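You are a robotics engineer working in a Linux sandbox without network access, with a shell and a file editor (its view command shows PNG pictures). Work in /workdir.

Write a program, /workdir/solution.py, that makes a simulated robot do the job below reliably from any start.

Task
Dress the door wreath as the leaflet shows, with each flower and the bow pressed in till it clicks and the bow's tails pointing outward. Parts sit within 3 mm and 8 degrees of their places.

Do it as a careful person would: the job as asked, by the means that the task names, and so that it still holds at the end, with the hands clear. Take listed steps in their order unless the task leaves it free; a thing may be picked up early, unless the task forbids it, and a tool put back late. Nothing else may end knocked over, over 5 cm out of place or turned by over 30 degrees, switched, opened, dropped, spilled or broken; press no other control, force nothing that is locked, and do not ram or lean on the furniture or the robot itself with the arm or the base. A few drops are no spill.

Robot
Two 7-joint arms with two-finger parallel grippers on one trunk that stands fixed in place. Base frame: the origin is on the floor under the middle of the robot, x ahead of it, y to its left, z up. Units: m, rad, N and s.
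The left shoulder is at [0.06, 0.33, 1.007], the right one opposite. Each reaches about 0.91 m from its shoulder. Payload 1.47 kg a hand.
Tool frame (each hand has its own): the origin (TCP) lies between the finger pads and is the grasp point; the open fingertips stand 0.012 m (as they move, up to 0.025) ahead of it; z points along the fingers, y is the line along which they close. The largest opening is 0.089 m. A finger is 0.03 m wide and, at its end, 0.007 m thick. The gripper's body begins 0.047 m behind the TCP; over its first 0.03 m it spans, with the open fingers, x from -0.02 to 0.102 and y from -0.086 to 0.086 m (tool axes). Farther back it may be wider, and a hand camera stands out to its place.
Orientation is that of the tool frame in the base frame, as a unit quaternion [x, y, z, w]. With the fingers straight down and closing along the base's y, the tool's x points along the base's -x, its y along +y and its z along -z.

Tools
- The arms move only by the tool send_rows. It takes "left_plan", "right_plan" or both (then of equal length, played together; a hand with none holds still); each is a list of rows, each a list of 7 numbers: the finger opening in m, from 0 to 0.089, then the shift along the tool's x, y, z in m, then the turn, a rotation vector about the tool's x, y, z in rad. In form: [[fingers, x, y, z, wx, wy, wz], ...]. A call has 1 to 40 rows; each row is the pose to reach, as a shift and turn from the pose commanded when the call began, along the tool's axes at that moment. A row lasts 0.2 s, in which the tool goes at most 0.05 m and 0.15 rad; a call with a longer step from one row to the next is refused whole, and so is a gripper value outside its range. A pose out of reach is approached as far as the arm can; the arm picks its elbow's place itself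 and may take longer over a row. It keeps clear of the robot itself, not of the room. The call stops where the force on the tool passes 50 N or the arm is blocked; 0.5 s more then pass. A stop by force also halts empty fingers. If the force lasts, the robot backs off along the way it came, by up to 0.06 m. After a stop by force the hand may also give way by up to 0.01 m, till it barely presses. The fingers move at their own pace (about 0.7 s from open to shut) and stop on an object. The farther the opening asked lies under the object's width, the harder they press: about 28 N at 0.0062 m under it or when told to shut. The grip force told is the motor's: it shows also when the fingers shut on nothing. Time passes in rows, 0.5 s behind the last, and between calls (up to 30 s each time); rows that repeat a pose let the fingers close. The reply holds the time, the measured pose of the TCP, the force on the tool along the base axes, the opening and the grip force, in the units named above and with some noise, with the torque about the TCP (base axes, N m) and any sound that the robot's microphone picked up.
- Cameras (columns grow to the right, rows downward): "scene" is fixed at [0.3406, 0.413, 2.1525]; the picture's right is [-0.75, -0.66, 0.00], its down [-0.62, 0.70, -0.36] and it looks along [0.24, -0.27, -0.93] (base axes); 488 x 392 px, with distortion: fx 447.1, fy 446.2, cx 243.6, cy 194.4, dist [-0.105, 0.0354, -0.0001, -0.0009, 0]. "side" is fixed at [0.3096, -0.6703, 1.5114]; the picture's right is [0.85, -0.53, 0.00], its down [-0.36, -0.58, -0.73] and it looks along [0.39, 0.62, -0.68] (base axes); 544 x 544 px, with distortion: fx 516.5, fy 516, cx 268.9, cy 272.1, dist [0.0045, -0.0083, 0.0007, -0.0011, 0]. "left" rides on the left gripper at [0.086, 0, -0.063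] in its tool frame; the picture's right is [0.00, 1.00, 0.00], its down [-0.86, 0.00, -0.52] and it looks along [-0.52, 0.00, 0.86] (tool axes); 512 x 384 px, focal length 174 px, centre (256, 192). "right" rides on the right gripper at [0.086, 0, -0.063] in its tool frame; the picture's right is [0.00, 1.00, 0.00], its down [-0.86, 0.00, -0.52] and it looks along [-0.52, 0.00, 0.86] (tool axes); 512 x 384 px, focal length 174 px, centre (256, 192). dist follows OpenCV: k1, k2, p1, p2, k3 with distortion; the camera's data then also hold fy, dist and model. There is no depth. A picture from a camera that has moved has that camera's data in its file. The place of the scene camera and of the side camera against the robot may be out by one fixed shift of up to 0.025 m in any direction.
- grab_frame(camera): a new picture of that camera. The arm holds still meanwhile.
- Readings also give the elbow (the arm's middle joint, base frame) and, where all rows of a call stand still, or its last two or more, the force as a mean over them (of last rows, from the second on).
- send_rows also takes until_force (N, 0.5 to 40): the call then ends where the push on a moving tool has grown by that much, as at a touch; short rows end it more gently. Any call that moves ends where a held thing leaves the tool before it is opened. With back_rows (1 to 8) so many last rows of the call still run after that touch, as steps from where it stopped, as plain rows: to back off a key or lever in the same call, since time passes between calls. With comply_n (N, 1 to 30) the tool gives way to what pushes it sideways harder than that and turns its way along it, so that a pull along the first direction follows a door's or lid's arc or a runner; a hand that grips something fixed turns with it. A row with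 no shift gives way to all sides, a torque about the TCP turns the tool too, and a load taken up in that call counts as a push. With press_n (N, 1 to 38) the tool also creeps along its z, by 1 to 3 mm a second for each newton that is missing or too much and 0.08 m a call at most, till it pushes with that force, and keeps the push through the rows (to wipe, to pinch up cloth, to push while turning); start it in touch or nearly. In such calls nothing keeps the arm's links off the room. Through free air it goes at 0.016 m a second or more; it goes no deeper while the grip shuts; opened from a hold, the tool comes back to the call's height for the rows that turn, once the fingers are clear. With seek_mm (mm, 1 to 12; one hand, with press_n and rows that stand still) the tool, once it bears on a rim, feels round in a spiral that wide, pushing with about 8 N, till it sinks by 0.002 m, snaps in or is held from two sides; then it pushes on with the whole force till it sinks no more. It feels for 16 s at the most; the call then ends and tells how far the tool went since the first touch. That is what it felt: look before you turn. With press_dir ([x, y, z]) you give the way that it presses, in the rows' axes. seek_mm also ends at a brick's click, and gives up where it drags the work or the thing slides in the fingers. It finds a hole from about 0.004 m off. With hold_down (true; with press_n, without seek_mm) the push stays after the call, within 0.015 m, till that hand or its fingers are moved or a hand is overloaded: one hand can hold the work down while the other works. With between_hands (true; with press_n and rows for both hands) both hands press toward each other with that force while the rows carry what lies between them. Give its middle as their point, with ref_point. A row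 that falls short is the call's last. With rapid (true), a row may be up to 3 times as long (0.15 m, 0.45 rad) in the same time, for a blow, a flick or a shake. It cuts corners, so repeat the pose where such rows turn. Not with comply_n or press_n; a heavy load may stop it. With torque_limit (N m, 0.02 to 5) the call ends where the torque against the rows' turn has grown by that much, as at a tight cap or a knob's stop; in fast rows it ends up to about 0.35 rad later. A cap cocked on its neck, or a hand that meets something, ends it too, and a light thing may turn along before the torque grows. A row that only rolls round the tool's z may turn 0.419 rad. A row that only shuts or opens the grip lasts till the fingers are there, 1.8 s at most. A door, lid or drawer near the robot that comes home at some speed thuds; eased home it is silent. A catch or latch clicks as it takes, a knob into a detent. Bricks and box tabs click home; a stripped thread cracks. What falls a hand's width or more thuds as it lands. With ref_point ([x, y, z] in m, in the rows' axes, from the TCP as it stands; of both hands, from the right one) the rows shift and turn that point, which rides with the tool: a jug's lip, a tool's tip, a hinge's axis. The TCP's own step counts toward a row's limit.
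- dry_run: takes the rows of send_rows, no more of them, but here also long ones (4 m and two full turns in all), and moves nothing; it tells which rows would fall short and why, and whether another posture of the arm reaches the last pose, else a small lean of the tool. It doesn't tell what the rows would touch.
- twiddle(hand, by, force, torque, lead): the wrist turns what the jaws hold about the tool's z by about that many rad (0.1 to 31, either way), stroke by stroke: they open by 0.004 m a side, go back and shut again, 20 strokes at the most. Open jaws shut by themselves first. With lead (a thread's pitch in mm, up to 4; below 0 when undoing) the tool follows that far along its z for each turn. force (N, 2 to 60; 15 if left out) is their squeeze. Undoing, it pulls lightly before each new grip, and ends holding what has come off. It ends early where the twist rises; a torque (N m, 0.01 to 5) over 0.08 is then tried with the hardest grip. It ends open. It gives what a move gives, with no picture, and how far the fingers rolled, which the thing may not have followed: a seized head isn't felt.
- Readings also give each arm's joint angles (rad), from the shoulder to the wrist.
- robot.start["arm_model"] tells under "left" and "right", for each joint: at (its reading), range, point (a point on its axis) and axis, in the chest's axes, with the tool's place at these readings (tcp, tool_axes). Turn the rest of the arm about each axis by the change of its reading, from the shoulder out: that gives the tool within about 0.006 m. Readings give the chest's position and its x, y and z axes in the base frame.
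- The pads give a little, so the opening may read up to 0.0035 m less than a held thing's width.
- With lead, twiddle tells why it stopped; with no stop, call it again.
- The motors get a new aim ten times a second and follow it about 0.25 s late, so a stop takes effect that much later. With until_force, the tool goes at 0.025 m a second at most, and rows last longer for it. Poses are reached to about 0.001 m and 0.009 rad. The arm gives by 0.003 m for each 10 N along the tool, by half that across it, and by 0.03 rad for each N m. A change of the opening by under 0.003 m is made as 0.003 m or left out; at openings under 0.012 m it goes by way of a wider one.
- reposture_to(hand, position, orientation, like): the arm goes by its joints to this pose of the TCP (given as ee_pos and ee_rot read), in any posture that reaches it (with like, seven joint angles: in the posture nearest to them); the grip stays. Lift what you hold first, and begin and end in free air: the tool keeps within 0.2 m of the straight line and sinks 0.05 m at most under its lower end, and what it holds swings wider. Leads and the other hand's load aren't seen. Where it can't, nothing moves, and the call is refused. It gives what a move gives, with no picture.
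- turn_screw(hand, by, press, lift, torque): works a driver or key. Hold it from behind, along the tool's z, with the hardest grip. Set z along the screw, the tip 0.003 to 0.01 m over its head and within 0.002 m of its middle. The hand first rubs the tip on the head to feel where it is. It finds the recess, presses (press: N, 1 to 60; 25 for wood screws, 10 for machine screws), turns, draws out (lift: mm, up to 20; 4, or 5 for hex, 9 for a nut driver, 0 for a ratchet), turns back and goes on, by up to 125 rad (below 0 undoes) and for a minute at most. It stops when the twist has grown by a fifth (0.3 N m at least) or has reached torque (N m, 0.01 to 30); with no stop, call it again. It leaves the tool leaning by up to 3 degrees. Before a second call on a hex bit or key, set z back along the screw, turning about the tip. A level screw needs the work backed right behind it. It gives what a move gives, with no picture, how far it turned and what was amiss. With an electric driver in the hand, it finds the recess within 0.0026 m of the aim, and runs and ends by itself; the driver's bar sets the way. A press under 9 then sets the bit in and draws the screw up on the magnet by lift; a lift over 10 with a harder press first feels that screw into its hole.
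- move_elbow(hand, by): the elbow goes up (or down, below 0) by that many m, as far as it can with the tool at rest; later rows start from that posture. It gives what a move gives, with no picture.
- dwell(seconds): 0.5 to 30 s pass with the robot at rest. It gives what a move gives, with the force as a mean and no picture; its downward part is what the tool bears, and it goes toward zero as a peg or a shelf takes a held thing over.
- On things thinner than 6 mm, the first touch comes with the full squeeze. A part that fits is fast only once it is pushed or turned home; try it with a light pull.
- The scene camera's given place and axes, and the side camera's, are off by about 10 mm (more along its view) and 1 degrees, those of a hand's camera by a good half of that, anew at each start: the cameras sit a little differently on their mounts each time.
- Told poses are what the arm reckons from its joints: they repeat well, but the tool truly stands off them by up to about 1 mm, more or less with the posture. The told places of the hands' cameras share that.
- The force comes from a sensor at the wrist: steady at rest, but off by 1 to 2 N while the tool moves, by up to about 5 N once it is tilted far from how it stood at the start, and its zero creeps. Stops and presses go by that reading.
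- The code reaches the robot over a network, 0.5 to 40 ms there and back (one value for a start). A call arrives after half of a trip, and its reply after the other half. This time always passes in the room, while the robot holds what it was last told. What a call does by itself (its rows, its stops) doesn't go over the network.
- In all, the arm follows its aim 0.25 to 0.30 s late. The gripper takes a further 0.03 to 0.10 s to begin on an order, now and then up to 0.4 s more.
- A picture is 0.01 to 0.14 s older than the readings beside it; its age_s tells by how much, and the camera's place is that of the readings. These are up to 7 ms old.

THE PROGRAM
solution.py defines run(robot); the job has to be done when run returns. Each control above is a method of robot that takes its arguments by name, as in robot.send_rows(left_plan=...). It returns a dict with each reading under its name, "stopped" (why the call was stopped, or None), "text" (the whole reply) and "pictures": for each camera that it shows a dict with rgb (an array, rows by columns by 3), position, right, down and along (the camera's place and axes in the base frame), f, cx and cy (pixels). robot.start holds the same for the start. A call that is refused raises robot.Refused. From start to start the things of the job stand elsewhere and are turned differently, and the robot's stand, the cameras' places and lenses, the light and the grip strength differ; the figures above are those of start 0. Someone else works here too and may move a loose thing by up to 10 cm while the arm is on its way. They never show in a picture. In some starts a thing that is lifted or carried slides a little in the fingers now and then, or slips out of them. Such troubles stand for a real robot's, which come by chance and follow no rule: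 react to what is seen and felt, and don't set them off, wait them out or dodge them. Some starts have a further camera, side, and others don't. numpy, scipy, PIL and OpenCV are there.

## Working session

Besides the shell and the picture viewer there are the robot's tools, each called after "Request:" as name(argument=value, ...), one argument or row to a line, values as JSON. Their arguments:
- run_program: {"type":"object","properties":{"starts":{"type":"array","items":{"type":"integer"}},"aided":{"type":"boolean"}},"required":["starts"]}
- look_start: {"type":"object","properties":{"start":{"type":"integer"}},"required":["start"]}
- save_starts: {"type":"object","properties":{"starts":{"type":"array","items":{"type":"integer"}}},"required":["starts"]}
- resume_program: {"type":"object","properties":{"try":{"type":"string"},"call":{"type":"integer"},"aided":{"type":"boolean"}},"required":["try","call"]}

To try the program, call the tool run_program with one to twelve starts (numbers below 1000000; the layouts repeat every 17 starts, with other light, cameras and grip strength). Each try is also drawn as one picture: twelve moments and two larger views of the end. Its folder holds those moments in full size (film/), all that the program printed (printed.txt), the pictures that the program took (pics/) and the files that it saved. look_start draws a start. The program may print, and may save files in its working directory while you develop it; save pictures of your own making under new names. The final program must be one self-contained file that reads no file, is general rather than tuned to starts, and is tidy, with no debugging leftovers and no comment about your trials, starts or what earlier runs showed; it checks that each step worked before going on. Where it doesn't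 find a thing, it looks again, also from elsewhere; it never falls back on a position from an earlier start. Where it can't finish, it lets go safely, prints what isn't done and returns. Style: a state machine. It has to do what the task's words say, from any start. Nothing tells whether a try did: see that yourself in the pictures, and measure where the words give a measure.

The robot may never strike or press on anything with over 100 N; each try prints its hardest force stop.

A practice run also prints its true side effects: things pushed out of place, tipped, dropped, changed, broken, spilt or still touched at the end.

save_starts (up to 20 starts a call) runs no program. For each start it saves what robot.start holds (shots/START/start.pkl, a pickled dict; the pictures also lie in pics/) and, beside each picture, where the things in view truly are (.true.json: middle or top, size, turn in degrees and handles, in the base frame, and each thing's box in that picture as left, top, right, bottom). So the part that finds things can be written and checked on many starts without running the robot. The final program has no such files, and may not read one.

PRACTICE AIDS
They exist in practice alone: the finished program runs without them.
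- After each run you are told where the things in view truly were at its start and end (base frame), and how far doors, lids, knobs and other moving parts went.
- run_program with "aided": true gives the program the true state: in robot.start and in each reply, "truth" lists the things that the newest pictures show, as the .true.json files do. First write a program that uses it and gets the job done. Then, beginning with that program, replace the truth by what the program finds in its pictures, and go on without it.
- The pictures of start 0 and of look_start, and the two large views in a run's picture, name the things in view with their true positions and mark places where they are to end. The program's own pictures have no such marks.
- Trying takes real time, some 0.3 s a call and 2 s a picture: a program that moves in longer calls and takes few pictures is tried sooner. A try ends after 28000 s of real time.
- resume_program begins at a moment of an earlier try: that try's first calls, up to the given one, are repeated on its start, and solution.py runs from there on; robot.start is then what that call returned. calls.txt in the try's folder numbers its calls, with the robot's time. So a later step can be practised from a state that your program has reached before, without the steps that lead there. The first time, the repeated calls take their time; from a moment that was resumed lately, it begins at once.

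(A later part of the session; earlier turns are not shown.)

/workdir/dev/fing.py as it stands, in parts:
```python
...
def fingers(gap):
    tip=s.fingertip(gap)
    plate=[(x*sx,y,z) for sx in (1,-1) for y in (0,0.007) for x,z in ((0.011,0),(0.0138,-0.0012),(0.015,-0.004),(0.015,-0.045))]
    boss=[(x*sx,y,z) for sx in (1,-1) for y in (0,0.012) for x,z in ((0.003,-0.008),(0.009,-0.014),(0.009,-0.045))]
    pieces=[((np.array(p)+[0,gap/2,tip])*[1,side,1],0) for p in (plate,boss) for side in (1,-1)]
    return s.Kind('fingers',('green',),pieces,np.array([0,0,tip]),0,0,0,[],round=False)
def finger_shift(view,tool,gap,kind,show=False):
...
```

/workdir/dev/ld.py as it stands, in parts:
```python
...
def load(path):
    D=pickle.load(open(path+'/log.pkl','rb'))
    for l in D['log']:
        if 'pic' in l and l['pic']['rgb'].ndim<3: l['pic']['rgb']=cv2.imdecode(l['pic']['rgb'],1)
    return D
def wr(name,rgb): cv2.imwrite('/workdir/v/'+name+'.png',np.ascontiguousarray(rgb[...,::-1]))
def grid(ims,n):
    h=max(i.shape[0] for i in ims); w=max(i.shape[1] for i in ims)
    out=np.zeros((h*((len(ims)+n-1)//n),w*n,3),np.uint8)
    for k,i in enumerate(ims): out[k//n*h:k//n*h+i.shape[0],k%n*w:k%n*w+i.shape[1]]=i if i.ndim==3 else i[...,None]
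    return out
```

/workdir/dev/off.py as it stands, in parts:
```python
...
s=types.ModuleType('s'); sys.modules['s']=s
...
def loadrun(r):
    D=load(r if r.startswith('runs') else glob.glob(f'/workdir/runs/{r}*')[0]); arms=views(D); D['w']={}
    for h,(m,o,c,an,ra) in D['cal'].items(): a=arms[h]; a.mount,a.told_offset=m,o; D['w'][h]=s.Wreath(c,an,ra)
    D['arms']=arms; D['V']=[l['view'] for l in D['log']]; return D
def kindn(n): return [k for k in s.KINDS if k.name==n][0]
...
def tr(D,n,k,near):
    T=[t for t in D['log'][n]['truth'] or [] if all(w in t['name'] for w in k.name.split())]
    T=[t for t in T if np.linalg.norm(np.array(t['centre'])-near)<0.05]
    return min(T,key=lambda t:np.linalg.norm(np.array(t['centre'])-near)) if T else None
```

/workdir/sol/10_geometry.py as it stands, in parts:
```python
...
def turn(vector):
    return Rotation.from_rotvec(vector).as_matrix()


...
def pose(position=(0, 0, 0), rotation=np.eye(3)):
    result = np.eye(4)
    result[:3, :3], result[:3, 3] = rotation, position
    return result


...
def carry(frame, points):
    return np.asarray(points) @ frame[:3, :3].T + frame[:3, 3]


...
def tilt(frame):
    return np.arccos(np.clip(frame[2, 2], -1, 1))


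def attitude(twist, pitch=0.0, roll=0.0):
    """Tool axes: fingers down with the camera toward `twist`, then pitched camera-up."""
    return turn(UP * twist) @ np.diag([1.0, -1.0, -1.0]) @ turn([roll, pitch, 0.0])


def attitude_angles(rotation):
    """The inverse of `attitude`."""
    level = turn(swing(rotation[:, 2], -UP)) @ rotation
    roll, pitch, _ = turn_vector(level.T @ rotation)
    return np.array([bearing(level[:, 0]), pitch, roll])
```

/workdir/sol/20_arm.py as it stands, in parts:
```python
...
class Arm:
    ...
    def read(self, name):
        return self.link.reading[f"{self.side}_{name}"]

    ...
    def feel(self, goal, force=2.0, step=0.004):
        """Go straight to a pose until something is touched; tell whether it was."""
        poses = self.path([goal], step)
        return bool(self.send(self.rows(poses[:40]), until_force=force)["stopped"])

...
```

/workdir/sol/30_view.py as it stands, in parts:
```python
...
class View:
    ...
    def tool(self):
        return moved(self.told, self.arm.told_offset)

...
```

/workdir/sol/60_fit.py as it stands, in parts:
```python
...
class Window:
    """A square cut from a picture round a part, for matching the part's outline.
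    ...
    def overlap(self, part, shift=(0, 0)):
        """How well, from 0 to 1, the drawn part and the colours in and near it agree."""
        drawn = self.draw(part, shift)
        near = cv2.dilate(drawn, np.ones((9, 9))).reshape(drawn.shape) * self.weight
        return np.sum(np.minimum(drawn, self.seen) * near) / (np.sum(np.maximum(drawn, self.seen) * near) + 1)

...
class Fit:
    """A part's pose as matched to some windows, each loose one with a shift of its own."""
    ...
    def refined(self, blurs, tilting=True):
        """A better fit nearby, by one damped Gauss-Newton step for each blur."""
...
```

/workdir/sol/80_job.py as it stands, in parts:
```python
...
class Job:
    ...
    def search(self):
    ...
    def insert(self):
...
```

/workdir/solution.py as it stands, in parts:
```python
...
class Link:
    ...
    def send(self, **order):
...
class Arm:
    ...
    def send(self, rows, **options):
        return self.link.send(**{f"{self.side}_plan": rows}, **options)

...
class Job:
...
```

```bash
cd /workdir && cat dev/fing.py dev/off.py dev/brief.py dev/v6.py dev/v7.py; cat dev/ld.py; ls runs; cat shots/0/pics/*scene*.true.json | head -80
```

```text
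from off import *
from itertools import product
def fingers(gap):
    tip=s.fingertip(gap)
    plate=[(x*sx,y,z) for sx in (1,-1) for y in (0,0.007) for x,z in ((0.011,0),(0.0138,-0.0012),(0.015,-0.004),(0.015,-0.045))]
    boss=[(x*sx,y,z) for sx in (1,-1) for y in (0,0.012) for x,z in ((0.003,-0.008),(0.009,-0.014),(0.009,-0.045))]
    pieces=[((np.array(p)+[0,gap/2,tip])*[1,side,1],0) for p in (plate,boss) for side in (1,-1)]
    return s.Kind('fingers',('green',),pieces,np.array([0,0,tip]),0,0,0,[],round=False)
def finger_shift(view,tool,gap,kind,show=False):
    K=fingers(gap); w=s.Window(view,K,K.head,tool)
    bright=np.minimum(w.rgb.max(-1)+0.5*np.max([s.shade(w.rgb,c) for c in kind.colours],0),0.7)
    shown=cv2.erode((w.rgb.max(-1)>0).astype(np.float32),np.ones((9,9)))
    edges=(cv2.GaussianBlur(bright,(0,0),1.5)-bright)*shown
    shift=np.zeros(2)
    near=s.Kind('',('green',),[(np.array([[x,y,K.head[2]+z] for x in (-.02,.02) for y in (-gap/2-.016,gap/2+.016) for z in (0.004,-0.014)]),0)],K.head,0,0,0,[])
    w.kind=near; reg=w.draw(np.eye(4))[...,0]; w.kind=K
    for _ in range(3):
        m=w.draw(np.eye(4),shift)[...,0]; m=(cv2.GaussianBlur(m,(0,0),0.6)-cv2.GaussianBlur(m,(0,0),1.5))*reg
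        sc=cv2.matchTemplate(edges,m[4:-4,4:-4],cv2.TM_CCORR)
        i,j=np.array(np.unravel_index(sc[1:-1,1:-1].argmax(),(7,7)))+1
        pk=[(a-c)/(2*(a-2*b+c)) for a,b,c in (sc[i,j-1:j+2],sc[i-1:i+2,j])]
        shift=shift+0.00085*(np.array([j,i])-4+np.clip(pk,-1,1))
    return shift*1000,sc.max()/np.sum(m*m),overlay(w,np.eye(4),3,shift) if show else None
if __name__=='__main__':
    import collections; ims=[]; A=collections.defaultdict(list)
    for r in sorted(glob.glob('/workdir/runs/013*')):
        D=loadrun('runs/'+r.split('/')[-1]); H=[f for f in D['fits'] if f['what']=='held' and f['q']>0.45]; B=collections.defaultdict(list)
        for n,f in enumerate(H):
            own=D['V'][f['own']]; gap=D['log'][f['own']]['gap']; k=kindn(f['kind'])
            R=[finger_shift(v,T,gap,k,True) for v,T in [(own,own.tool)]+[(D['V'][n],T) for n,T in f['others']]]
            x=np.r_[R[0][0],R[1][0],R[2][0],[q[1] for q in R]]; B[own.arm.side].append(x); A[k.name.split()[-1]].append(x)
            if r[-2:]=='27' and n in (0,3,5,9,11): ims+=[r[2] for r in R]
        for h,v in B.items():
            V=[l['view'] for l in D['log'] if l['side']==h and l['tag']=='prepare']
            c=np.array([finger_shift(v,v.tool,0.0889,s.COLLAR)[0] for v in V])
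            print(r[-2:],h[0],len(v),np.mean(v,0)[:6].round(1),'sd',np.std(v,0)[:6].round(1),'open',np.median(c,0).round(2),c.std(0).round(2))
    for h,v in A.items(): print(h,np.mean(v,0).round(2),np.min(v,0)[6:].round(2))
    wr('a',grid(ims,6))
import sys; sys.path[:0]=['/workdir','/workdir/dev']
from ld import *
import types, glob
s=types.ModuleType('s'); sys.modules['s']=s
exec(compile(''.join(open(f).read() for f in sorted(glob.glob('/workdir/sol/*.py'))),'sol','exec'),s.__dict__)
RUNS=['runs/010_start19']+[f'runs/011_start{n}' for n in (18,20,21,23,24,25,27,31)]
class FakeArm(s.Arm):
    def __init__(a,side):
        a.side=side; a.sign=1 if side=='left' else -1; a.shoulder=np.array([0.06,0.33*a.sign,1.007]); a.mount=s.CAMERA_MOUNT; a._g=0.089; a.told_offset=np.zeros(3); a.asked_gap=0.089
    gap=property(lambda a:a._g)
def views(D):
    arms={h:FakeArm(h) for h in ('left','right')}
    for l in D['log']:
        if 'pic' in l:
            a=arms[l['side']]; a._g=l['gap']; l['view']=s.View(l['pic'],a)
    return arms
def u8(x): return np.clip(x*210,0,255).astype(np.uint8)
def kind_of(name):
    for k,n in [(s.COLLAR,'collar'),(s.DAISY,'daisy'),(s.BOW,'bow'),(s.YELLOW,'yellow'),(s.RED,'red'),(s.PINK,'pink'),(s.PURPLE,'purple')]:
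        if n in name: return k
def calibrated(r):
    C=pickle.load(open('/workdir/dev/cal.pkl','rb')); D=load(r); arms=views(D); D['w']={}
    for h,a in arms.items(): a.mount,a.told_offset,c,an,ra=C[r,h]; D['w'][h]=s.Wreath(c,an,ra)
    D['arms']=arms; return D
def groups(D):
    G={}
    for l in D['log']:
        if l['tag'][0]=='part': G.setdefault((l['tag'][1],tuple(l['tag'][2]),l['tag'][3],l['tag'][4]),[]).append(l['view'])
    return G
def overlay(w,part,z=2):
    im=cv2.resize(u8(w.rgb*(0.6+0.4*w.weight)),None,fx=z,fy=z,interpolation=cv2.INTER_CUBIC); d=w.draw(part)
    for c in range(d.shape[2]):
        m=(cv2.resize(d[...,c],None,fx=z,fy=z)>0.5).astype(np.uint8); cv2.drawContours(im,cv2.findContours(m,cv2.RETR_LIST,cv2.CHAIN_APPROX_NONE)[0],-1,[(0,255,255),(255,0,255),(255,255,0)][c],1)
    return im
def loadrun(r):
    D=load(r if r.startswith('runs') else glob.glob(f'/workdir/runs/{r}*')[0]); arms=views(D); D['w']={}
    for h,(m,o,c,an,ra) in D['cal'].items(): a=arms[h]; a.mount,a.told_offset=m,o; D['w'][h]=s.Wreath(c,an,ra)
    D['arms']=arms; D['V']=[l['view'] for l in D['log']]; return D
def kindn(n): return [k for k in s.KINDS if k.name==n][0]
def heldfit(D,f):
    k=kindn(f['kind']); head=s.carry(f['part'],k.head); own=D['V'][f['own']]
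    return s.Fit([s.Window(own,k,head,own.tool)]+[s.Window(D['V'][n],k,head,T,loose=True) for n,T in f['others']],f['part'],f['shift'])
def restfit(D,f):
    k=kindn(f['kind']); head=s.carry(f['part'],k.head)
    return s.Fit([s.Window(D['V'][n],k,head) for n in f['views']],f['part'])
def overlay(w,part,z=2,shift=(0,0)):
    im=cv2.resize(u8(w.rgb*(0.6+0.4*w.weight[...,-1:])),None,fx=z,fy=z,interpolation=cv2.INTER_CUBIC); d=w.draw(part,shift)
    for c in range(d.shape[2]):
        m=(cv2.resize(d[...,c],None,fx=z,fy=z)>0.5).astype(np.uint8); cv2.drawContours(im,cv2.findContours(m,cv2.RETR_LIST,cv2.CHAIN_APPROX_NONE)[0],-1,[(0,255,255),(255,0,255),(255,255,0)][c],1)
    return im
def showfit(F,z=2): return [overlay(w,F.part,z,sh) for w,sh in zip(F.windows,F.shifts)]
def tr(D,n,k,near):
    T=[t for t in D['log'][n]['truth'] or [] if all(w in t['name'] for w in k.name.split())]
    T=[t for t in T if np.linalg.norm(np.array(t['centre'])-near)<0.05]
    return min(T,key=lambda t:np.linalg.norm(np.array(t['centre'])-near)) if T else None
import sys,re,glob
# one line per part
for p in sys.argv[1:]:
  for f in sorted(glob.glob(f'/workdir/runs/{p}*/printed.txt')):
    print('#',f.split('/')[-2]); out=''
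    for l in open(f):
        l=l.rstrip(); x=l.strip()
        if not x: continue
        if '==' in l: print(out); out=l.replace('== ','')+': '
        elif x.startswith('fit'): m=re.search(r'q(\S+).*?tilt (\d+)',x); out+=f"f{m[1][1:]}"+(f"t{m[2]}" if m[2]!='0' else '')+(' y'+x.split('yawerr ')[1] if 'yawerr' in x else '')+' '
        elif x.startswith('held'): q=eval(re.search(r'q(\[.*?\])',x)[1]); out+=f"h{min(q):.2f} ".replace('0.','.')
        elif x.startswith('feel 3'): out+='x' if 'True' in x else 'o '
        elif x.startswith('feel 2'): out+='T ' if 'True' in x else ''
        elif x.startswith('grip'): out+=f"g{float(x.split()[-1]):.0f} "
        elif x.startswith('reposture'): out+='R ' if 'True' in x else 'R! '
        elif 'heard' in x: out+=x.split('heard:')[1].strip()[:8]+' '
        elif x.startswith('STOP'): out+='<'+x[5:60]+'> '
        elif re.match(r'\[\d+\] (stage|align|review)',x): out+=x.split()[1].upper()+' '
        elif not l.startswith(' '): out+='{'+(l.split(', ',1)[-1] if not l.startswith('Not') else l)[:48]+'} '
    print(out[:900])
from off import *
import re,collections
S=collections.defaultdict(list); ims=[]
for r in sorted(glob.glob('/workdir/runs/013*')):
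    D=loadrun('runs/'+r.split('/')[-1]); H=[f for f in D['fits'] if f['what']=='held']
    for f in H:
        k=kindn(f['kind']); own=D['V'][f['own']]; c=s.carry(f['part'],[0,0,k.height/2]); P=own.tool@f['part']
        t=tr(D,f['own'],k,s.carry(own.tool,c))
        if t and f['q']>0.45:
            e=c-s.carry(np.linalg.inv(own.tool),t['centre'])
            S[k.name.split()[-1],own.arm.side].append(np.r_[e*1000,np.degrees(s.tilt(P))-t['tilt'],f['shift'][1:].ravel()*1000])
        if (r[-2:],f['own']) in [('19',106),('21',86)] or (r[-2:]=='27' and k is s.PINK and f['q']<0.65): ims+=showfit(heldfit(D,f),4)
    print(r[-2:],[(h,(np.array(c[2])*1000).round(1)) for h,c in D['cal'].items()])
for k,v in sorted(S.items()): v=np.array(v); print(k,len(v),'mean',v.mean(0).round(1),'sd',v.std(0).round(1))
wr('a',grid(ims,3))
from off import *
import re,collections
A=[]
for r in sorted(glob.glob('/workdir/runs/013*'))+['/workdir/runs/012_start0']:
    D=loadrun('runs/'+r.split('/')[-1]); L=D['log']
    txt=open(r+'/printed.txt').read()
    for m in re.finditer(r'held #(\d+)[^\n]*\n[^\n]*insert[^\n]*\n   socket \[([^\]]*)\][^\n]*\n((?:   feel[^\n]*\n)+)([^\n]*)',txt):
        n=int(m[1]); top=np.array(m[2].split(),float); feels=m[3].strip().split('\n')
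        f=[f for f in D['fits'] if f['what']=='held' and f['others'][0][0]==n][0]; k=kindn(f['kind']); own=D['V'][f['own']]
        if 'check' not in m[4]: continue
        c=s.carry(f['part'],[0,0,k.height/2]); t=tr(D,f['own'],k,s.carry(own.tool,c)); t2=tr(D,f['own']+2,k,top)
        if not t or not t2 or t2['tilt']>3: continue
        ang=np.radians(np.array(re.search(r'\[([^\]]*)\]',feels[0])[1].split(),float)); R=s.attitude(*ang); Z=s.turn([0,0,-ang[0]])
        e1=Z@R@(c-s.carry(np.linalg.inv(own.tool),t['centre']))*1000; e1w=(s.carry(own.tool,c)-t['centre'])*1000
        e2=Z@(top-t2['centre'])*1000
        A.append(np.r_[e1,e2[:2],e2[:2]-e1[:2],len(feels),np.degrees(ang[1])])
        print(r[-2:],own.arm.side[0],k.name[:6],np.degrees(ang).round(),'e1',e1.round(1),'e2',e2[:2].round(1),'diff',(e2-e1)[:2].round(1),len(feels))
A=np.array(A); print(A.mean(0).round(2),A.std(0).round(2))
import sys, pickle, glob, cv2, numpy as np
sys.path.insert(0,'/workdir/dev')
np.set_printoptions(precision=4, suppress=True, linewidth=170)
def load(path):
    D=pickle.load(open(path+'/log.pkl','rb'))
    for l in D['log']:
        if 'pic' in l and l['pic']['rgb'].ndim<3: l['pic']['rgb']=cv2.imdecode(l['pic']['rgb'],1)
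    return D
def wr(name,rgb): cv2.imwrite('/workdir/v/'+name+'.png',np.ascontiguousarray(rgb[...,::-1]))
def grid(ims,n):
    h=max(i.shape[0] for i in ims); w=max(i.shape[1] for i in ims)
    out=np.zeros((h*((len(ims)+n-1)//n),w*n,3),np.uint8)
    for k,i in enumerate(ims): out[k//n*h:k//n*h+i.shape[0],k%n*w:k%n*w+i.shape[1]]=i if i.ndim==3 else i[...,None]
    return out
002_start1
003_start0
004_start0
005_start0
006_start0
007_start0
007_start11
007_start16
007_start26
007_start5
007_start7
008_start11
009_start18
010_start18
010_start19
011_start18
011_start20
011_start21
011_start23
011_start24
011_start25
011_start27
011_start31
012_start0
013_start18
013_start19
013_start21
013_start24
013_start25
013_start27
{"time_s": 0.0, "things": [{"name": "leaf collar", "centre": [0.744, 0.395, 0.745], "size": [0.078, 0.074, 0.01], "yaw": -174.0, "tilt": 0, "foot_top_z": [0.74, 0.75], "box": [144, 266, 169, 290]}, {"name": "leaf collar", "centre": [0.805, 0.279, 0.745], "size": [0.078, 0.074, 0.01], "yaw": 67.0, "tilt": 0, "foot_top_z": [0.74, 0.75], "box": [157, 227, 181, 251]}, {"name": "leaf collar", "centre": [0.745, -0.165, 0.745], "size": [0.078, 0.074, 0.01], "yaw": -26.0, "tilt": 0, "foot_top_z": [0.74, 0.75], "box": [258, 148, 281, 168]}, {"name": "leaf collar", "centre": [0.745, -0.265, 0.745], "size": [0.078, 0.074, 0.01], "yaw": 4.0, "tilt": 0, "foot_top_z": [0.74, 0.75], "box": [277, 128, 299, 147]}, {"name": "blue ribbon bow", "centre": [0.857, -0.39, 0.759], "size": [0.06, 0.052, 0.038], "yaw": -55.0, "tilt": 0, "foot_top_z": [0.74, 0.778], "box": [278, 86, 293, 101]}, {"name": "purple paper rose", "centre": [0.495, -0.254, 0.752], "size": [0.036, 0.036, 0.044], "yaw": -128.0, "tilt": 63, "foot_top_z": [0.726, 0.778], "box": [335, 176, 348, 187]}, {"name":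 "red paper gerbera", "centre": [0.653, 0.537, 0.758], "size": [0.052, 0.051, 0.036], "yaw": 166.0, "tilt": 0, "foot_top_z": [0.74, 0.776], "box": [134, 321, 152, 339]}, {"name": "white paper daisy", "centre": [0.636, 0.35, 0.762], "size": [0.044, 0.043, 0.036], "yaw": -90.0, "tilt": 0, "foot_top_z": [0.744, 0.78], "box": [182, 282, 188, 294]}, {"name": "pink paper rose", "centre": [0.636, -0.322, 0.766], "size": [0.036, 0.036, 0.044], "yaw": -90.0, "tilt": 0, "foot_top_z": [0.744, 0.788], "box": [318, 135, 329, 146]}, {"name": "yellow paper gerbera", "centre": [0.688, -0.474, 0.758], "size": [0.052, 0.051, 0.036], "yaw": -115.0, "tilt": 0, "foot_top_z": [0.74, 0.776], "box": [329, 99, 344, 113]}, {"name": "white paper daisy", "centre": [0.512, 0.248, 0.758], "size": [0.044, 0.043, 0.036], "yaw": 43.0, "tilt": 0, "foot_top_z": [0.74, 0.776], "box": [234, 282, 249, 297]}, {"name": "white paper daisy", "centre": [0.636, -0.178, 0.762], "size": [0.044, 0.043, 0.036], "yaw": -90.0, "tilt": 0, "foot_top_z": [0.744, 0.78], "box": [290, 163, 304, 176]}, {"name": "yellow paper gerbera", "centre": [0.86, 0.48, 0.758], "size": [0.052, 0.051, 0.036], "yaw": 69.0, "tilt": 0, "foot_top_z": [0.74, 0.776], "box": [101, 263, 118, 280]}, {"name": "pink paper rose", "centre": [0.591, 0.24, 0.766], "size": [0.036, 0.036, 0.044], "yaw": 72.0, "tilt": 4, "foot_top_z": [0.742, 0.79]}, {"name": "white paper daisy", "centre": [0.517, -0.145, 0.758], "size": [0.044, 0.043, 0.036], "yaw": 72.0, "tilt": 0, "foot_top_z": [0.74, 0.776], "box": [312, 192, 326, 205]}, {"name": "red paper gerbera", "centre": [0.556, -0.376, 0.758], "size": [0.052, 0.051, 0.036], "yaw": -77.0, "tilt": 0, "foot_top_z": [0.74, 0.776], "box": [343, 138, 358, 152]}]}
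```

View /workdir/start0/pics/000_side.png

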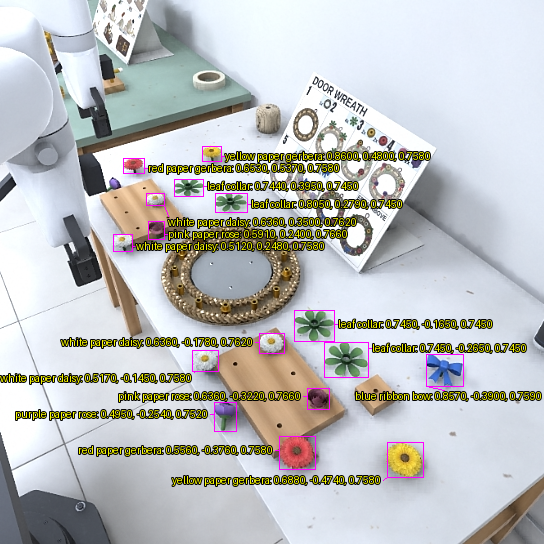

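```bash
cd /workdir && cat > dev/v8.py <<'EOF'
from off import *
from fing import fingers, finger_shift
import re,collections
def anchored(view,tool,gap,k):
    sh,sc,_=finger_shift(view,tool,gap,k); K=fingers(gap); w=s.Window(view,K,K.head,tool)
    o=w.from_frame[:2,:3].T@(sh/1000)
    return tool@s.pose(o),o,sh
A=collections.defaultdict(list)
for r in sorted(glob.glob('/workdir/runs/013*'))+['/workdir/runs/012_start0']:
    D=loadrun('runs/'+r.split('/')[-1]); L=D['log']
    txt=open(r+'/printed.txt').read()
    for m in re.finditer(r'held #(\d+)[^\n]*\n[^\n]*insert[^\n]*\n   socket \[([^\]]*)\][^\n]*\n((?:   feel[^\n]*\n)+)([^\n]*)',txt):
        n=int(m[1]); top=np.array(m[2].split(),float); feels=m[3].strip().split('\n')
        f=[f for f in D['fits'] if f['what']=='held' and f['others'][0][0]==n][0]; k=kindn(f['kind']); own=D['V'][f['own']]; gap=L[f['own']]['gap']
        if 'check' not in m[4]: continue
        head=s.carry(f['part'],k.head)
        T0,o,sh=anchored(own,own.tool,gap,k)
        W=[s.Window(own,k,head,T0)]
        for i,T in f['others']:
            w=s.Window(D['V'][i],k,head,anchored(D['V'][i],T,gap,k)[0],loose=True); w.loose=False; W.append(w)
        F=s.Fit(W,f['part']).refined((2.5,1.5,1.5,0.8,0.8,0.8))
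        c=s.carry(F.part,[0,0,k.height/2]); t=tr(D,f['own'],k,s.carry(own.tool,c)); t2=tr(D,f['own']+2,k,top)
        if not t or not t2 or t2['tilt']>3: continue
        ang=np.radians(np.array(re.search(r'\[([^\]]*)\]',feels[0])[1].split(),float)); R=s.attitude(*ang); Z=s.turn([0,0,-ang[0]])
        true=s.carry(np.linalg.inv(own.tool),t['centre']); old=s.carry(f['part'],[0,0,k.height/2])
        e2=Z@(top-t2['centre'])*1000
        A[r[-2:],own.arm.side[0]].append(dict(k=k.name,e=(c-true)*1000,eold=(old-true)*1000,M=Z@R,e2=e2,o=o*1000,sh=sh,q=[w.overlap(F.part) for w in W],dt=np.degrees(s.tilt(own.tool@F.part))-t['tilt'],taps=len(feels),foot=(F.part-f['part'])[:3,3]*1000))
pickle.dump(dict(A),open('/workdir/dev/v8.pkl','wb'))
EOF
time python dev/v8.py && cat > dev/v9.py <<'EOF'
from off import *
A=pickle.load(open('/workdir/dev/v8.pkl','rb'))
for key,v in A.items():
    e=np.array([x['e'] for x in v]); eo=np.array([x['eold'] for x in v]); e2=np.array([x['e2'] for x in v]); o=np.mean([x['o'] for x in v],0)
    print(key,len(v),'e',e.mean(0).round(1),e.std(0).round(1),'old',eo.mean(0).round(1),'o',o.round(1),'e2',e2.mean(0)[:2].round(1),e2.std(0)[:2].round(1),'q',np.mean([x['q'] for x in v],0).round(2))
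V=sum(A.values(),[])
for name,fn in dict(old=lambda x:x['eold'],none=lambda x:x['e'],perp=lambda x:x['e']+x['o'],y=lambda x:x['e']+x['o']*[0,1,0],z=lambda x:x['e']+x['o']*[0,1,2],x=lambda x:x['e']+x['o']*[2,1,0]).items():
    d=np.array([(x['e2']-x['M']@fn(x))[:2] for x in V]); print(name,d.mean(0).round(2),d.std(0).round(2))
for k in s.KINDS:
    v=[x for x in V if x['k']==k.name]
    if v: print(k.name,len(v),np.mean([x['e'] for x in v],0).round(2),np.std([x['e'] for x in v],0).round(2),np.round([x['dt'] for x in v]))
EOF
python dev/v9.py
```

```text
('18', 'l') 12 e [-0.3  0.7  0.5] [0.3 0.5 0.8] old [-1.   1.2 -0.5] o [-1.1  0.8 -1. ] e2 [-1.3 -1. ] [0.7 0.6] q [0.86 0.78 0.8 ]
('18', 'r') 8 e [ 0.3  0.3 -0.8] [0.5 0.6 0.8] old [ 0.1  0.4 -0.5] o [-0.   0.2 -0. ] e2 [-0.3 -0.1] [0.4 0.3] q [0.87 0.78 0.8 ]
('19', 'l') 4 e [ 0.3 -1.4 -0.7] [0.7 0.5 0.3] old [-1.7 -1.8  1.4] o [0.1 0.  0.1] e2 [-0.4  1.6] [0.4 0.6] q [0.83 0.74 0.7 ]
('19', 'r') 4 e [-0.2 -0.3  0.6] [0.2 0.4 0.2] old [ 1.1  0.5 -0.1] o [0.4 1.1 0.4] e2 [ 1.3 -0. ] [0.2 0.3] q [0.86 0.8  0.81]
('21', 'l') 2 e [ 0.8 -0.1 -0.5] [0.1 0.4 0.4] old [0.7 0.2 0. ] o [0.2 0.1 0.2] e2 [ 0.3 -0.6] [0.1 0. ] q [0.79 0.71 0.77]
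('21', 'r') 4 e [ 0.1 -0.5 -0.6] [0.6 0.3 0.4] old [-0.5 -0.1  0.1] o [0.1 0.5 0.1] e2 [ 0.1 -0.2] [0.4 0.5] q [0.88 0.79 0.78]
('24', 'l') 5 e [-0.1  0.  -0.7] [0.4 0.2 0.4] old [-0.  -0.1 -0.5] o [ 0.1 -0.   0.1] e2 [-0.2 -0.1] [0.4 0.5] q [0.87 0.76 0.74]
('24', 'r') 4 e [-0.  -0.5 -0.7] [0.4 0.2 0.4] old [-0.1  0.  -0.4] o [0.2 0.7 0.2] e2 [0.7 0.2] [1.  0.5] q [0.85 0.83 0.82]
('25', 'l') 2 e [ 0.   0.8 -0.5] [0.2 0.2 0.1] old [ 0.   1.1 -0.3] o [0.2 0.2 0.2] e2 [-0.4 -0.5] [0.2 0.5] q [0.84 0.7  0.77]
('25', 'r') 2 e [-0.4 -0.9 -0.1] [0.  0.2 0.2] old [-1.5 -0.8  1.5] o [0.3 0.  0.3] e2 [-0.9  0.7] [0.2 0.8] q [0.86 0.73 0.78]
('27', 'l') 5 e [-0.1  0.1  0.2] [0.7 0.6 1.1] old [ 0.4  0.4 -0.3] o [-0.1  0.3 -0.1] e2 [ 0.2 -0.4] [0.4 0.3] q [0.85 0.71 0.67]
('27', 'r') 15 e [-0.3  0.5  0.2] [0.5 0.5 0.4] old [-1.3  0.3  1.3] o [-0.   0.2 -0. ] e2 [0.2 0. ] [0.6 1.2] q [0.87 0.76 0.8 ]
('t0', 'l') 2 e [-0.4  0.4 -0.7] [0.2 0.  0.3] old [-0.2  0.7 -0.8] o [0.  0.1 0. ] e2 [-0.1  0.5] [0.6 0.2] q [0.81 0.73 0.73]
('t0', 'r') 4 e [ 0.5  0.4 -0.9] [0.2 0.3 0.4] old [-0.2  1.  -0.4] o [0.1 0.4 0.1] e2 [ 0.1 -0.8] [0.3 0.3] q [0.86 0.81 0.79]
old [0.34 0.21] [0.89 0.93]
none [-0.01 -0.02] [0.94 0.92]
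perp [0.14 0.34] [0.76 0.88]
y [-0.01  0.34] [0.94 0.88]
z [0.08 0.34] [0.81 0.88]
x [0.2  0.35] [0.87 0.88]
collar 28 [ 0.05 -0.22 -0.52] [0.59 0.65 0.46] [ 1. -0.  0. -0.  1.  1.  0.  0.  0. -0.  1. -0. -0.  0.  1.  0.  1. -1. -0.  1. -1. -0.  0. -0.  0. -0. -1. -0.]
yellow gerbera 10 [-0.05 -0.01 -0.28] [0.23 0.77 0.57] [ 1. -1.  1.  1. -1.  1.  1.  1.  1.  2.]
red gerbera 10 [-0.21  0.03 -0.35] [0.49 0.64 0.64] [ 0. -0.  1.  2.  1.  1.  0.  1.  1.  1.]
pink rose 12 [-0.14  0.6   0.5 ] [0.49 0.61 1.05] [-3.  3.  2.  2. -2. -3. -2. -2. -3. -1. -2. -1.]
purple rose 9 [-0.23  0.83  0.52] [0.55 0.36 0.43] [ 1.  1.  2. -0.  1.  0. -0. -1.  1.]
daisy 4 [ 0.46  0.19 -0.85] [0.39 0.24 0.99] [ 2. -0. -0.  0.]
real	0m28.973s
user	0m26.966s
sys	0m2.093s
```

```bash
cd /workdir && python dev/brief.py 013_start21 | cut -c1-600; grep -n "==" runs/013_start21/printed.txt | head -20; ls runs/013_start21 runs/013_start21/film; awk '/== yellow gerbera 1$/,0' runs/013_start21/printed.txt | head -70 | cut -c1-200
```

```text
# 013_start21
R 
[72] collar 1: f.88 g18 h.74 o f.79 
[136] collar 4: f.86 <[157] stopped in row 3 (left hand): the held thing left> g19 h.69 o f.80 
[192] collar 11: f.87 g17 h.76 xxxo f.79 
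[266] collar 8: f.86 g18 h.76 xxxxo f.79 
[337] yellow gerbera 11: f.94 g9 h.81 o f.90 snap 
[408] red gerbera 8: f.94 g7 h.82 o f.95 snap 
[474] yellow gerbera 1: f.93 g10 h.75 xxxxxxxxxxxxx{insert: it did not go into its socket} h.45 STAGE <[600] stopped in row 3 (left hand): the arm was blocked> {stage: stopped in row 3 (left hand): the arm was} h.55 STAGE <[630] stopped in row 3 (left hand): the arm was blocked> {stage: stopped in row 3 (left hand): the arm was} h.47 STAGE <[660] stopped in row 3 (left hand): the arm was blocked> {stage: stopped in row 3 (left hand): the arm was} h.00 {measure: it is not clear how it sits in the fing} h.16 {measure: it is not clear how it sits in the fing} h.00 {measure: it is not clear how it
3:[72] == collar 1
16:[136] == collar 4
30:[192] == collar 11
46:[266] == collar 8
63:[337] == yellow gerbera 11
79:[408] == red gerbera 8
95:[474] == yellow gerbera 1
runs/013_start21:
calls.txt
film
film.png
log.pkl
pics
printed.txt
solution.py

runs/013_start21/film:
00_0s.png
01_37s.png
02_72s.png
03_107s.png
04_150s.png
05_216s.png
06_268s.png
07_372s.png
08_509s.png
09_630s.png
10_742s.png
11_849s.png
[474] == yellow gerbera 1
  [474] inspect r
   fit #80 q0.93 at [0.613 0.414 0.757] tilt 0 | err [ 0.5 -0.1 -0.6] true tilt 0
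  [485] pick l
   feel 2.0 False [ 9 15  0] left [-0.1 -0.4 -0. ] dF [ 0.1 -0.1  0.2]
   grip True w0.0515 asked 0.0483 gap 0.0512 f 9.9
  [501] measure l
   held #84 q[0.89, 0.77, 0.75] foot moved [-0.5  0.1 -1.2] turned [1. 1. 0.] shift [-0.4  0.5  0.3 -0.2] at [0.557 0.047 0.876] tilt 21 | err [-0.5  0.6  0.2] true tilt 20
  [518] insert l
   socket [0.7708 0.0302 0.7709] moved [1.1 0.5 0. ]
   feel 3 True [-20  14  -1] left [-0.  -0.3 14.4] dF [-0.4 -0.1 -0.1]
   feel 3 True [-20  14  -1] left [-0.1 -0.4 15.6] dF [-0.3  0.   0.1]
   feel 3 True [-20  14  -1] left [-0.  -0.9 14.5] dF [-1.6 -1.2  0.6]
   feel 3 True [-20  14  -1] left [ 0.5  0.5 14.6] dF [1.2 0.3 0.2]
   feel 3 True [-20  14  -1] left [ 0.5  0.9 13.6] dF [-1.   0.5 -1.1]
   feel 3 True [-20  14  -1] left [0.6 1.1 4. ] dF [ 0.8 -0.3 -0.1]
   feel 3 True [-20  14  -1] left [0.8 0.8 4.5] dF [1.2 1.7 0.7]
   feel 3 True [-20  14  -1] left [ 0.  -0.2  3.5] dF [ 0.2 -0.1  0.6]
   feel 3 True [-20  14  -1] left [-0.5 -0.8  3.3] dF [-0.2 -0.5  0.5]
   feel 3 True [-20  14  -1] left [-1.1 -1.4  3. ] dF [-0.2  0.   0. ]
   feel 3 True [-20  14  -1] left [-0.1 -0.2  3.3] dF [-0.1 -0.4  0.4]
   feel 3 True [-20  14  -1] left [-0.3  0.1  3.6] dF [-0.1 -0.4 -0.1]
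   feel 3 True [-20  14  -1] left [-0.3  0.3  3.8] dF [-0.2 -0.2 -0.1]
yellow gerbera, insert: it did not go into its socket
  [573] recover l
  [574] measure l
   held #88 q[0.86, 0.45, 0.8] foot moved [12.7 -0.2 -0.2] turned [ 0. 25.  1.] shift [ 0.3  0.4  0.3 -0.3] at [0.563 0.045 0.876] tilt 33 | err [0.2 0.7 1.2] true tilt 34
  [591] stage l
   STOP [600] stopped in row 3 (left hand): the arm was blocked (hand on something outside); the commanded pose is now the measured one
yellow gerbera, stage: stopped in row 3 (left hand): the arm was blocked (hand on something outside); the commanded pose is now the measured one
  [600] recover l
  [601] measure l
   held #91 q[0.88, 0.55, 0.83] foot moved [ 2.4  1.8 -5.5] turned [-3. -1.  1.] shift [-0.1  0.7  0.2 -0.5] at [0.565 0.046 0.882] tilt 35 | err [-0.3  0.   1.2] true tilt 35
  [620] stage l
   STOP [630] stopped in row 3 (left hand): the arm was blocked (hand on something outside); the commanded pose is now the measured one
yellow gerbera, stage: stopped in row 3 (left hand): the arm was blocked (hand on something outside); the commanded pose is now the measured one
  [630] recover l
  [632] measure l
   held #94 q[0.85, 0.47, 0.52] foot moved [ 2.3  2.  -3.4] turned [-4.  4.  1.] shift [ 0.2  0.4  0.4 -0.1] at [0.563 0.044 0.879] tilt 40 | err [-0.8  0.8  1.2] true tilt 42
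  [651] stage l
   STOP [660] stopped in row 3 (left hand): the arm was blocked (hand on something outside); the commanded pose is now the measured one
yellow gerbera, stage: stopped in row 3 (left hand): the arm was blocked (hand on something outside); the commanded pose is now the measured one
  [660] recover l
  [661] measure l
   held #97 q[0.76, 0.06, 0.0] foot moved [ 8.   1.2 -6.1] turned [-3. 15. -1.] shift [-0.1  0.5 -0.2 -0.6] at [0.566 0.044 0.881] tilt 54 | err [0.9 1.5 1.9] true tilt 56
yellow gerbera, measure: it is not clear how it sits in the fingers
  [680] recover l
  [682] measure l
   held #100 q[0.77, 0.16, 0.24] foot moved [ 7.1  1.3 -5.4] turned [-3. 15. -1.] shift [-0.1  0.5 -0.1 -0.5] at [0.565 0.045 0.881] tilt 54 | err [0.4 0.6 2. ] true tilt 56
yellow gerbera, measure: it is not clear how it sits in the fingers
  [699] recover l
  [700] measure l
   held #103 q[0.77, 0.14, 0.0] foot moved [ 7.3  1.2 -5.6] turned [-3. 15. -1.] shift [ 0.1  0.6 -0.1 -0.6] at [0.566 0.044 0.881] tilt 54 | err [0.6 0.6 1.7] true tilt 56
yellow gerbera, measure: it is not clear how it sits in the fingers
  [717] recover l
  [719] measure l
   held #106 q[0.77, 0.18, 0.07] foot moved [ 7.3  1.3 -5.6] turned [-3. 15. -1.] shift [-0.   0.6  0.  -0.6] at [0.566 0.044 0.881] tilt 54 | err [0.6 0.9 2.2] true tilt 56
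yellow gerbera, measure: it is not clear how it sits in the fingers
  [736] recover l
  [737] measure l
   held #109 q[0.75, 0.06, 0.04] foot moved [ 6.9  1.3 -5.4] turned [-3. 15. -1.] shift [ 0.1  0.4 -0.2 -0.5] at [0.565 0.044 0.881] tilt 54 | err [0.4 1.1 1.8] true tilt 56
yellow gerbera, measure: it is not clear how it sits in the fingers
  [754] recover l
  [756] measure l
   held #112 q[0.76, 0.14, 0.0] foot moved [ 7.1  1.3 -5.7] turned [-3. 15. -1.] shift [ 0.1  0.5 -0.3 -0.7] at [0.566 0.044 0.881] tilt 54 | err [0.5 0.7 2. ] true tilt 56
yellow gerbera, measure: it is not clear how it sits in the fingers
  [772] recover l
  [774] measure l
   held #115 q[0.75, 0.08, 0.02] foot moved [ 7.3  1.3 -5.8] turned [-4. 15. -1.] shift [-0.1  0.5 -0.3 -0.6] at [0.566 0.044 0.881] tilt 54 | err [0.9 0.8 2.4] true tilt 56
yellow gerbera, measure: it is not clear how it sits in the fingers
```

```bash
cd /workdir && cat > dev/v10.py <<'EOF'
from off import *
D=loadrun('013_start21')
for n in range(83,95): l=D['log'][n]; print(n,l['tag'],l['side'],l['time'],[ (t['name'],t['centre'],t['yaw'],t['tilt']) for t in l['truth'] if 'wreath' in t['name'] or (t['name'].startswith('red') and t['centre'][2]>0.762)])
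wr('a',grid([D['log'][n]['pic']['rgb'][:330] for n in (84,87,88,91)],2))
EOF
python dev/v10.py; grep -n "" runs/013_start21/calls.txt | awk '$0 ~ / 5[3-7][0-9]\./' | cut -c1-160 | head -60
```

```text
83 pick left 491.3 [('red paper gerbera', [0.613, -0.149, 0.77], 68.0, 0)]
84 measure right 509.3 [('red paper gerbera', [0.613, -0.149, 0.77], 68.0, 0)]
85 measure right 513.1 [('red paper gerbera', [0.613, -0.149, 0.77], 68.0, 0)]
86 measure left 513.1 [('red paper gerbera', [0.613, -0.149, 0.77], 68.0, 0)]
87 insert left 519.9 [('red paper gerbera', [0.613, -0.149, 0.77], 68.0, 0)]
88 measure right 582.7 [('red paper gerbera', [0.592, -0.163, 0.777], 117.0, 4)]
89 measure right 586.5 [('red paper gerbera', [0.592, -0.163, 0.777], 117.0, 4)]
90 measure left 586.5 [('red paper gerbera', [0.592, -0.163, 0.777], 117.0, 4)]
91 measure right 612.1 [('red paper gerbera', [0.593, -0.164, 0.777], 117.0, 4)]
92 measure right 616.1 [('red paper gerbera', [0.593, -0.164, 0.777], 117.0, 4)]
93 measure left 616.1 [('red paper gerbera', [0.593, -0.164, 0.777], 117.0, 4)]
94 measure right 642.3 [('red paper gerbera', [0.596, -0.165, 0.777], 115.0, 3)]
444:444 530.4 s send_rows
445:445 531.5 s send_rows
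446:446 532.6 s send_rows
447:447 533.8 s send_rows
448:448 534.9 s send_rows
449:449 536.8 s send_rows
450:450 538.1 s send_rows
451:451 539.4 s send_rows
452:452 541.8 s send_rows
453:453 543.1 s send_rows
454:454 544.3 s send_rows
455:455 547.5 s send_rows
456:456 549.0 s send_rows
457:457 550.3 s send_rows
458:458 551.5 s send_rows
459:459 552.9 s send_rows
460:460 554.0 s send_rows
461:461 555.2 s send_rows
462:462 556.3 s send_rows
463:463 559.8 s send_rows
464:464 561.1 s send_rows
465:465 562.3 s send_rows
466:466 565.5 s send_rows
467:467 566.9 s send_rows
468:468 568.0 s send_rows
469:469 571.4 s send_rows
470:470 572.8 s send_rows
471:471 574.3 s send_rows
472:472 574.3 s dry_run
473:473 578.2 s send_rows
474:474 579.4 s send_rows
475:475 579.4 s dry_run
```

View /workdir/v/a.png

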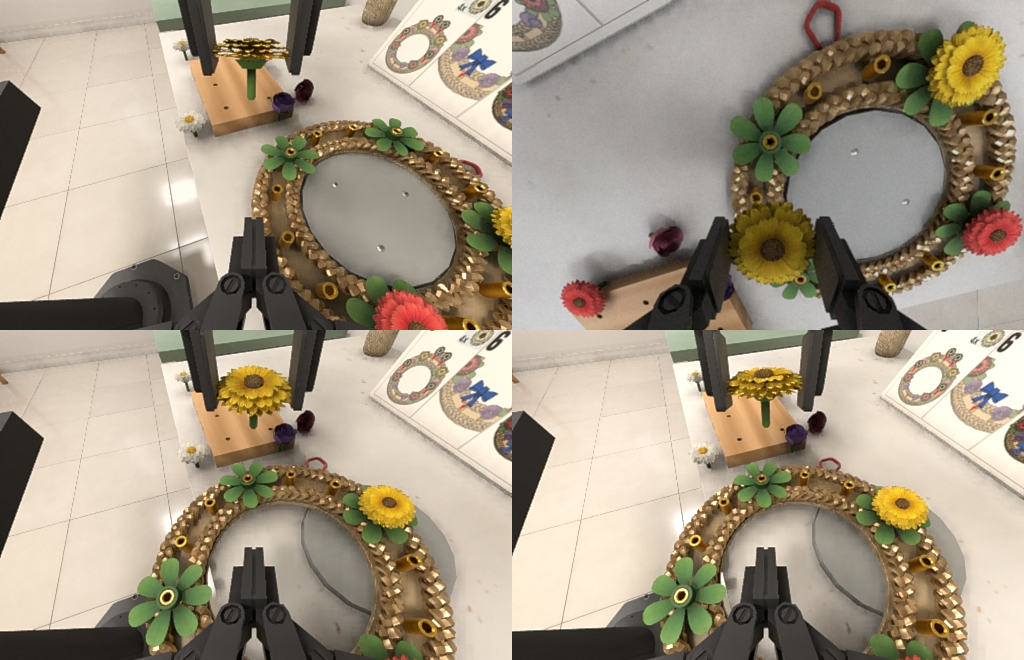

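```bash
cd /workdir && grep -n -m3 -B12 -A3 "cannot reach" runs/013_start18/printed.txt | head -40 | cut -c1-190; echo ------; grep -n -m2 -B8 -A12 "steps farther" runs/013_start25/printed.txt | head -50| cut -c1-190
```

```text
304-   fit #222 q0.94 at [0.666 0.031 0.768] tilt 0 | err [-0.5  0.   1.4] true tilt 0
305-  [1435] press r
306-    [1443] heard: snap
307-   feel 8 True [31  0  0] left [ 0.6  0.2 19.1] dF [-0.2  0.1  0.2]
308-[1444] == daisy 0
309-  [1444] inspect r
310-   fit #224 q0.71 at [0.63  0.325 0.753] tilt 50 | err [-1.1 -1.5  0.1] true tilt 53
311-  [1456] pick l
312-   feel 2.0 False [-90 -10  10] left [ 0.4 -0.   0.1] dF [0.2 0.  0. ]
313-   grip True w0.0433 asked 0.0401 gap 0.0425 f 5.8
314-  [1472] measure l
315-   reposture right False [0.52 0.13 0.95] [70 61  0] [ 2.1  0.8 -2.5  2.6  0.8  1.  -0.8]
316:daisy, measure: the right arm cannot reach there
317-  [1481] recover l
318-  [1484] measure l
319-   reposture right False [0.52 0.13 0.95] [70 61  0] [ 2.2  0.8 -2.5  2.6  0.8  1.  -0.8]
320:daisy, measure: the right arm cannot reach there
321-  [1488] recover l
322-  [1491] measure l
323-   reposture right False [0.52 0.13 0.95] [70 61  0] [ 2.2  0.8 -2.5  2.6  0.8  1.  -0.8]
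324:daisy, measure: the right arm cannot reach there
325-  [1495] recover l
326-  [1498] measure l
327-   reposture right False [0.52 0.13 0.95] [70 61  0] [ 2.2  0.8 -2.5  2.6  0.8  1.  -0.8]
------
55-   fit #58 q0.80 at [ 0.61  -0.148  0.767] tilt 0 | err [-1.   0.4  0.7] true tilt 0
56-[310] == yellow gerbera 11
57-  [310] inspect r
58-   fit #60 q0.92 at [ 0.508 -0.439  0.752] tilt 46 | err [-1.   0.8 -1.6] true tilt 47
59-  [318] pick r
60-   feel 2.0 False [-5 50 -5] left [-0.7  0.4  0. ] dF [0.2 0.  0. ]
61-   grip True w0.0515 asked 0.0483 gap 0.0507 f 8.7
62-  [333] measure r
63:yellow gerbera, measure: a move was refused: row 1 steps farther than a row can; nothing moved
64-  [350] recover r
65:yellow gerbera, recover: a move was refused: row 1 steps farther than a row can; nothing moved
66-  [362] recover r
67-yellow gerbera, recover: the right arm fell short
68-  [364] recover r
69-yellow gerbera, recover: the right arm fell short
70-  [366] recover r
71-yellow gerbera, recover: the right arm fell short
72-  [368] recover r
73-yellow gerbera, recover: the right arm fell short
74-  [371] recover r
75-yellow gerbera, recover: the right arm fell short
76-  [373] recover r
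77-yellow gerbera, recover: the right arm fell short
```

```bash
cd /workdir && cat > dev/v10.py <<'EOF'
from off import *
D=loadrun('013_start25')
for l in D['log'][62:]: print(l['tag'],l['side'],l['time'],l['tool'][:3,3].round(3),np.degrees(s.attitude_angles(l['tool'][:3,:3])).round())
EOF
python dev/v10.py; awk '$2>332 && $2<366' runs/013_start25/calls.txt | tr '\n' ';'; ls runs/013_start25/film runs/013_start18/film
```

```text
inspect right 318.1 [ 0.436 -0.493  0.848] [-14.  20.  -0.]
pick right 324.2 [ 0.491 -0.432  0.804] [-5. 50. -5.]
measure left 342.4 [ 0.515 -0.033  0.835] [-70.  61.  -0.]
289 332.9 s send_rows;290 333.0 s dry_run;291 337.5 s send_rows;292 338.6 s send_rows;293 338.6 s dry_run;294 342.4 s send_rows;295 342.4 s grab_frame;296 342.4 s dry_run;297 346.9 s send_rows;298 349.6 s send_rows;299 349.6 s dry_run;300 353.4 s send_rows;301 358.1 s send_rows;302 361.9 s send_rows;303 362.6 s send_rows;304 363.3 s send_rows;305 364.1 s send_rows;306 364.8 s send_rows;307 365.5 s send_rows;runs/013_start18/film:
00_0s.png
01_49s.png
02_100s.png
03_163s.png
04_256s.png
05_396s.png
06_606s.png
07_747s.png
08_922s.png
09_1139s.png
10_1407s.png
11_1702s.png

runs/013_start25/film:
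00_0s.png
01_26s.png
02_44s.png
03_67s.png
04_91s.png
05_120s.png
06_142s.png
07_177s.png
08_221s.png
09_276s.png
10_328s.png
11_391s.png
```

```bash
cd /workdir && python -c "
import cv2,numpy as np
a=[cv2.imread(f) for f in ('runs/013_start25/film/11_391s.png','runs/013_start18/film/11_1702s.png')]
print(a[0].shape); cv2.imwrite('v/a.png',np.hstack(a))"; cat dev/kin.py
```

```text
(400, 640, 3)
import numpy as np
from scipy.spatial.transform import Rotation as R
def fk(m,q):
    T=np.eye(4); pts=[]; axs=[]
    for i in range(7):
        p=np.array(m['point'][i]); a=np.array(m['axis'][i]); a/=np.linalg.norm(a)
        pts.append(T[:3,:3]@p+T[:3,3]); axs.append(T[:3,:3]@a)
        Q=np.eye(4); Q[:3,:3]=R.from_rotvec(a*(q[i]-m['at'][i])).as_matrix(); Q[:3,3]=p-Q[:3,:3]@p; T=T@Q
    E=np.eye(4); E[:3,:3]=np.array(m['tool_axes']).T; E[:3,3]=m['tcp']
    E=T@E; E[2,3]+=1.007
    return E,np.array(pts)+[0,0,1.007],np.array(axs)
def swivel(m,q):
    E,P,A=fk(m,q); s,e,w=P[0],P[3],P[4]; d=(w-s)/np.linalg.norm(w-s); v=e-s; v-=d*(v@d); up=np.array([0,0,1.]); up-=d*d[2]; up/=np.linalg.norm(up)
    out=np.cross(up,d)*np.sign(s[1]); return np.degrees(np.arctan2(v@out,v@up))
```

View /workdir/v/a.png

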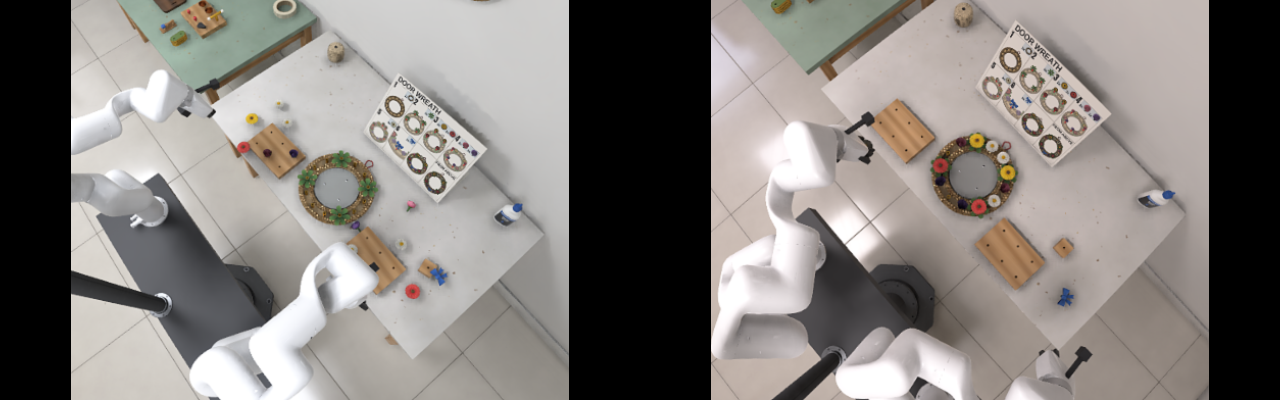

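```bash
cd /workdir && awk '$2>1471 && $2<1485' runs/013_start18/calls.txt | tr '\n' ';'; cat sol/*.py > solution.py; cat >> solution.py <<'EOF'

def run(robot):
    np.set_printoptions(precision=3, suppress=True, linewidth=200)
    j=Job(robot); print(robot.start['text'][:700])
    for a in j.arms: print(a.side,a.pose[:3,3],np.degrees(attitude_angles(a.pose[:3,:3])),a.read('joint angles'),a.read('elbow'))
    a=j.arms[1]
    r=a.send([[0.0483,0,0,0,0,0,0]]); print(r['text'][:400]); print(a.pose[:3,3],np.degrees(attitude_angles(a.pose[:3,:3])))
    print(robot.dry_run(right_plan=[[0.0483,0,0,-0.02,0,0,0]])['text'][:600])
EOF
```

```text
1172 1472.2 s send_rows;1173 1472.2 s dry_run;1174 1476.8 s send_rows;1175 1478.7 s send_rows;1176 1479.9 s send_rows;1177 1479.9 s dry_run;1178 1481.3 s send_rows;1179 1481.3 s dry_run;1180 1482.9 s send_rows;1181 1484.4 s send_rows;1182 1484.4 s dry_run;
```

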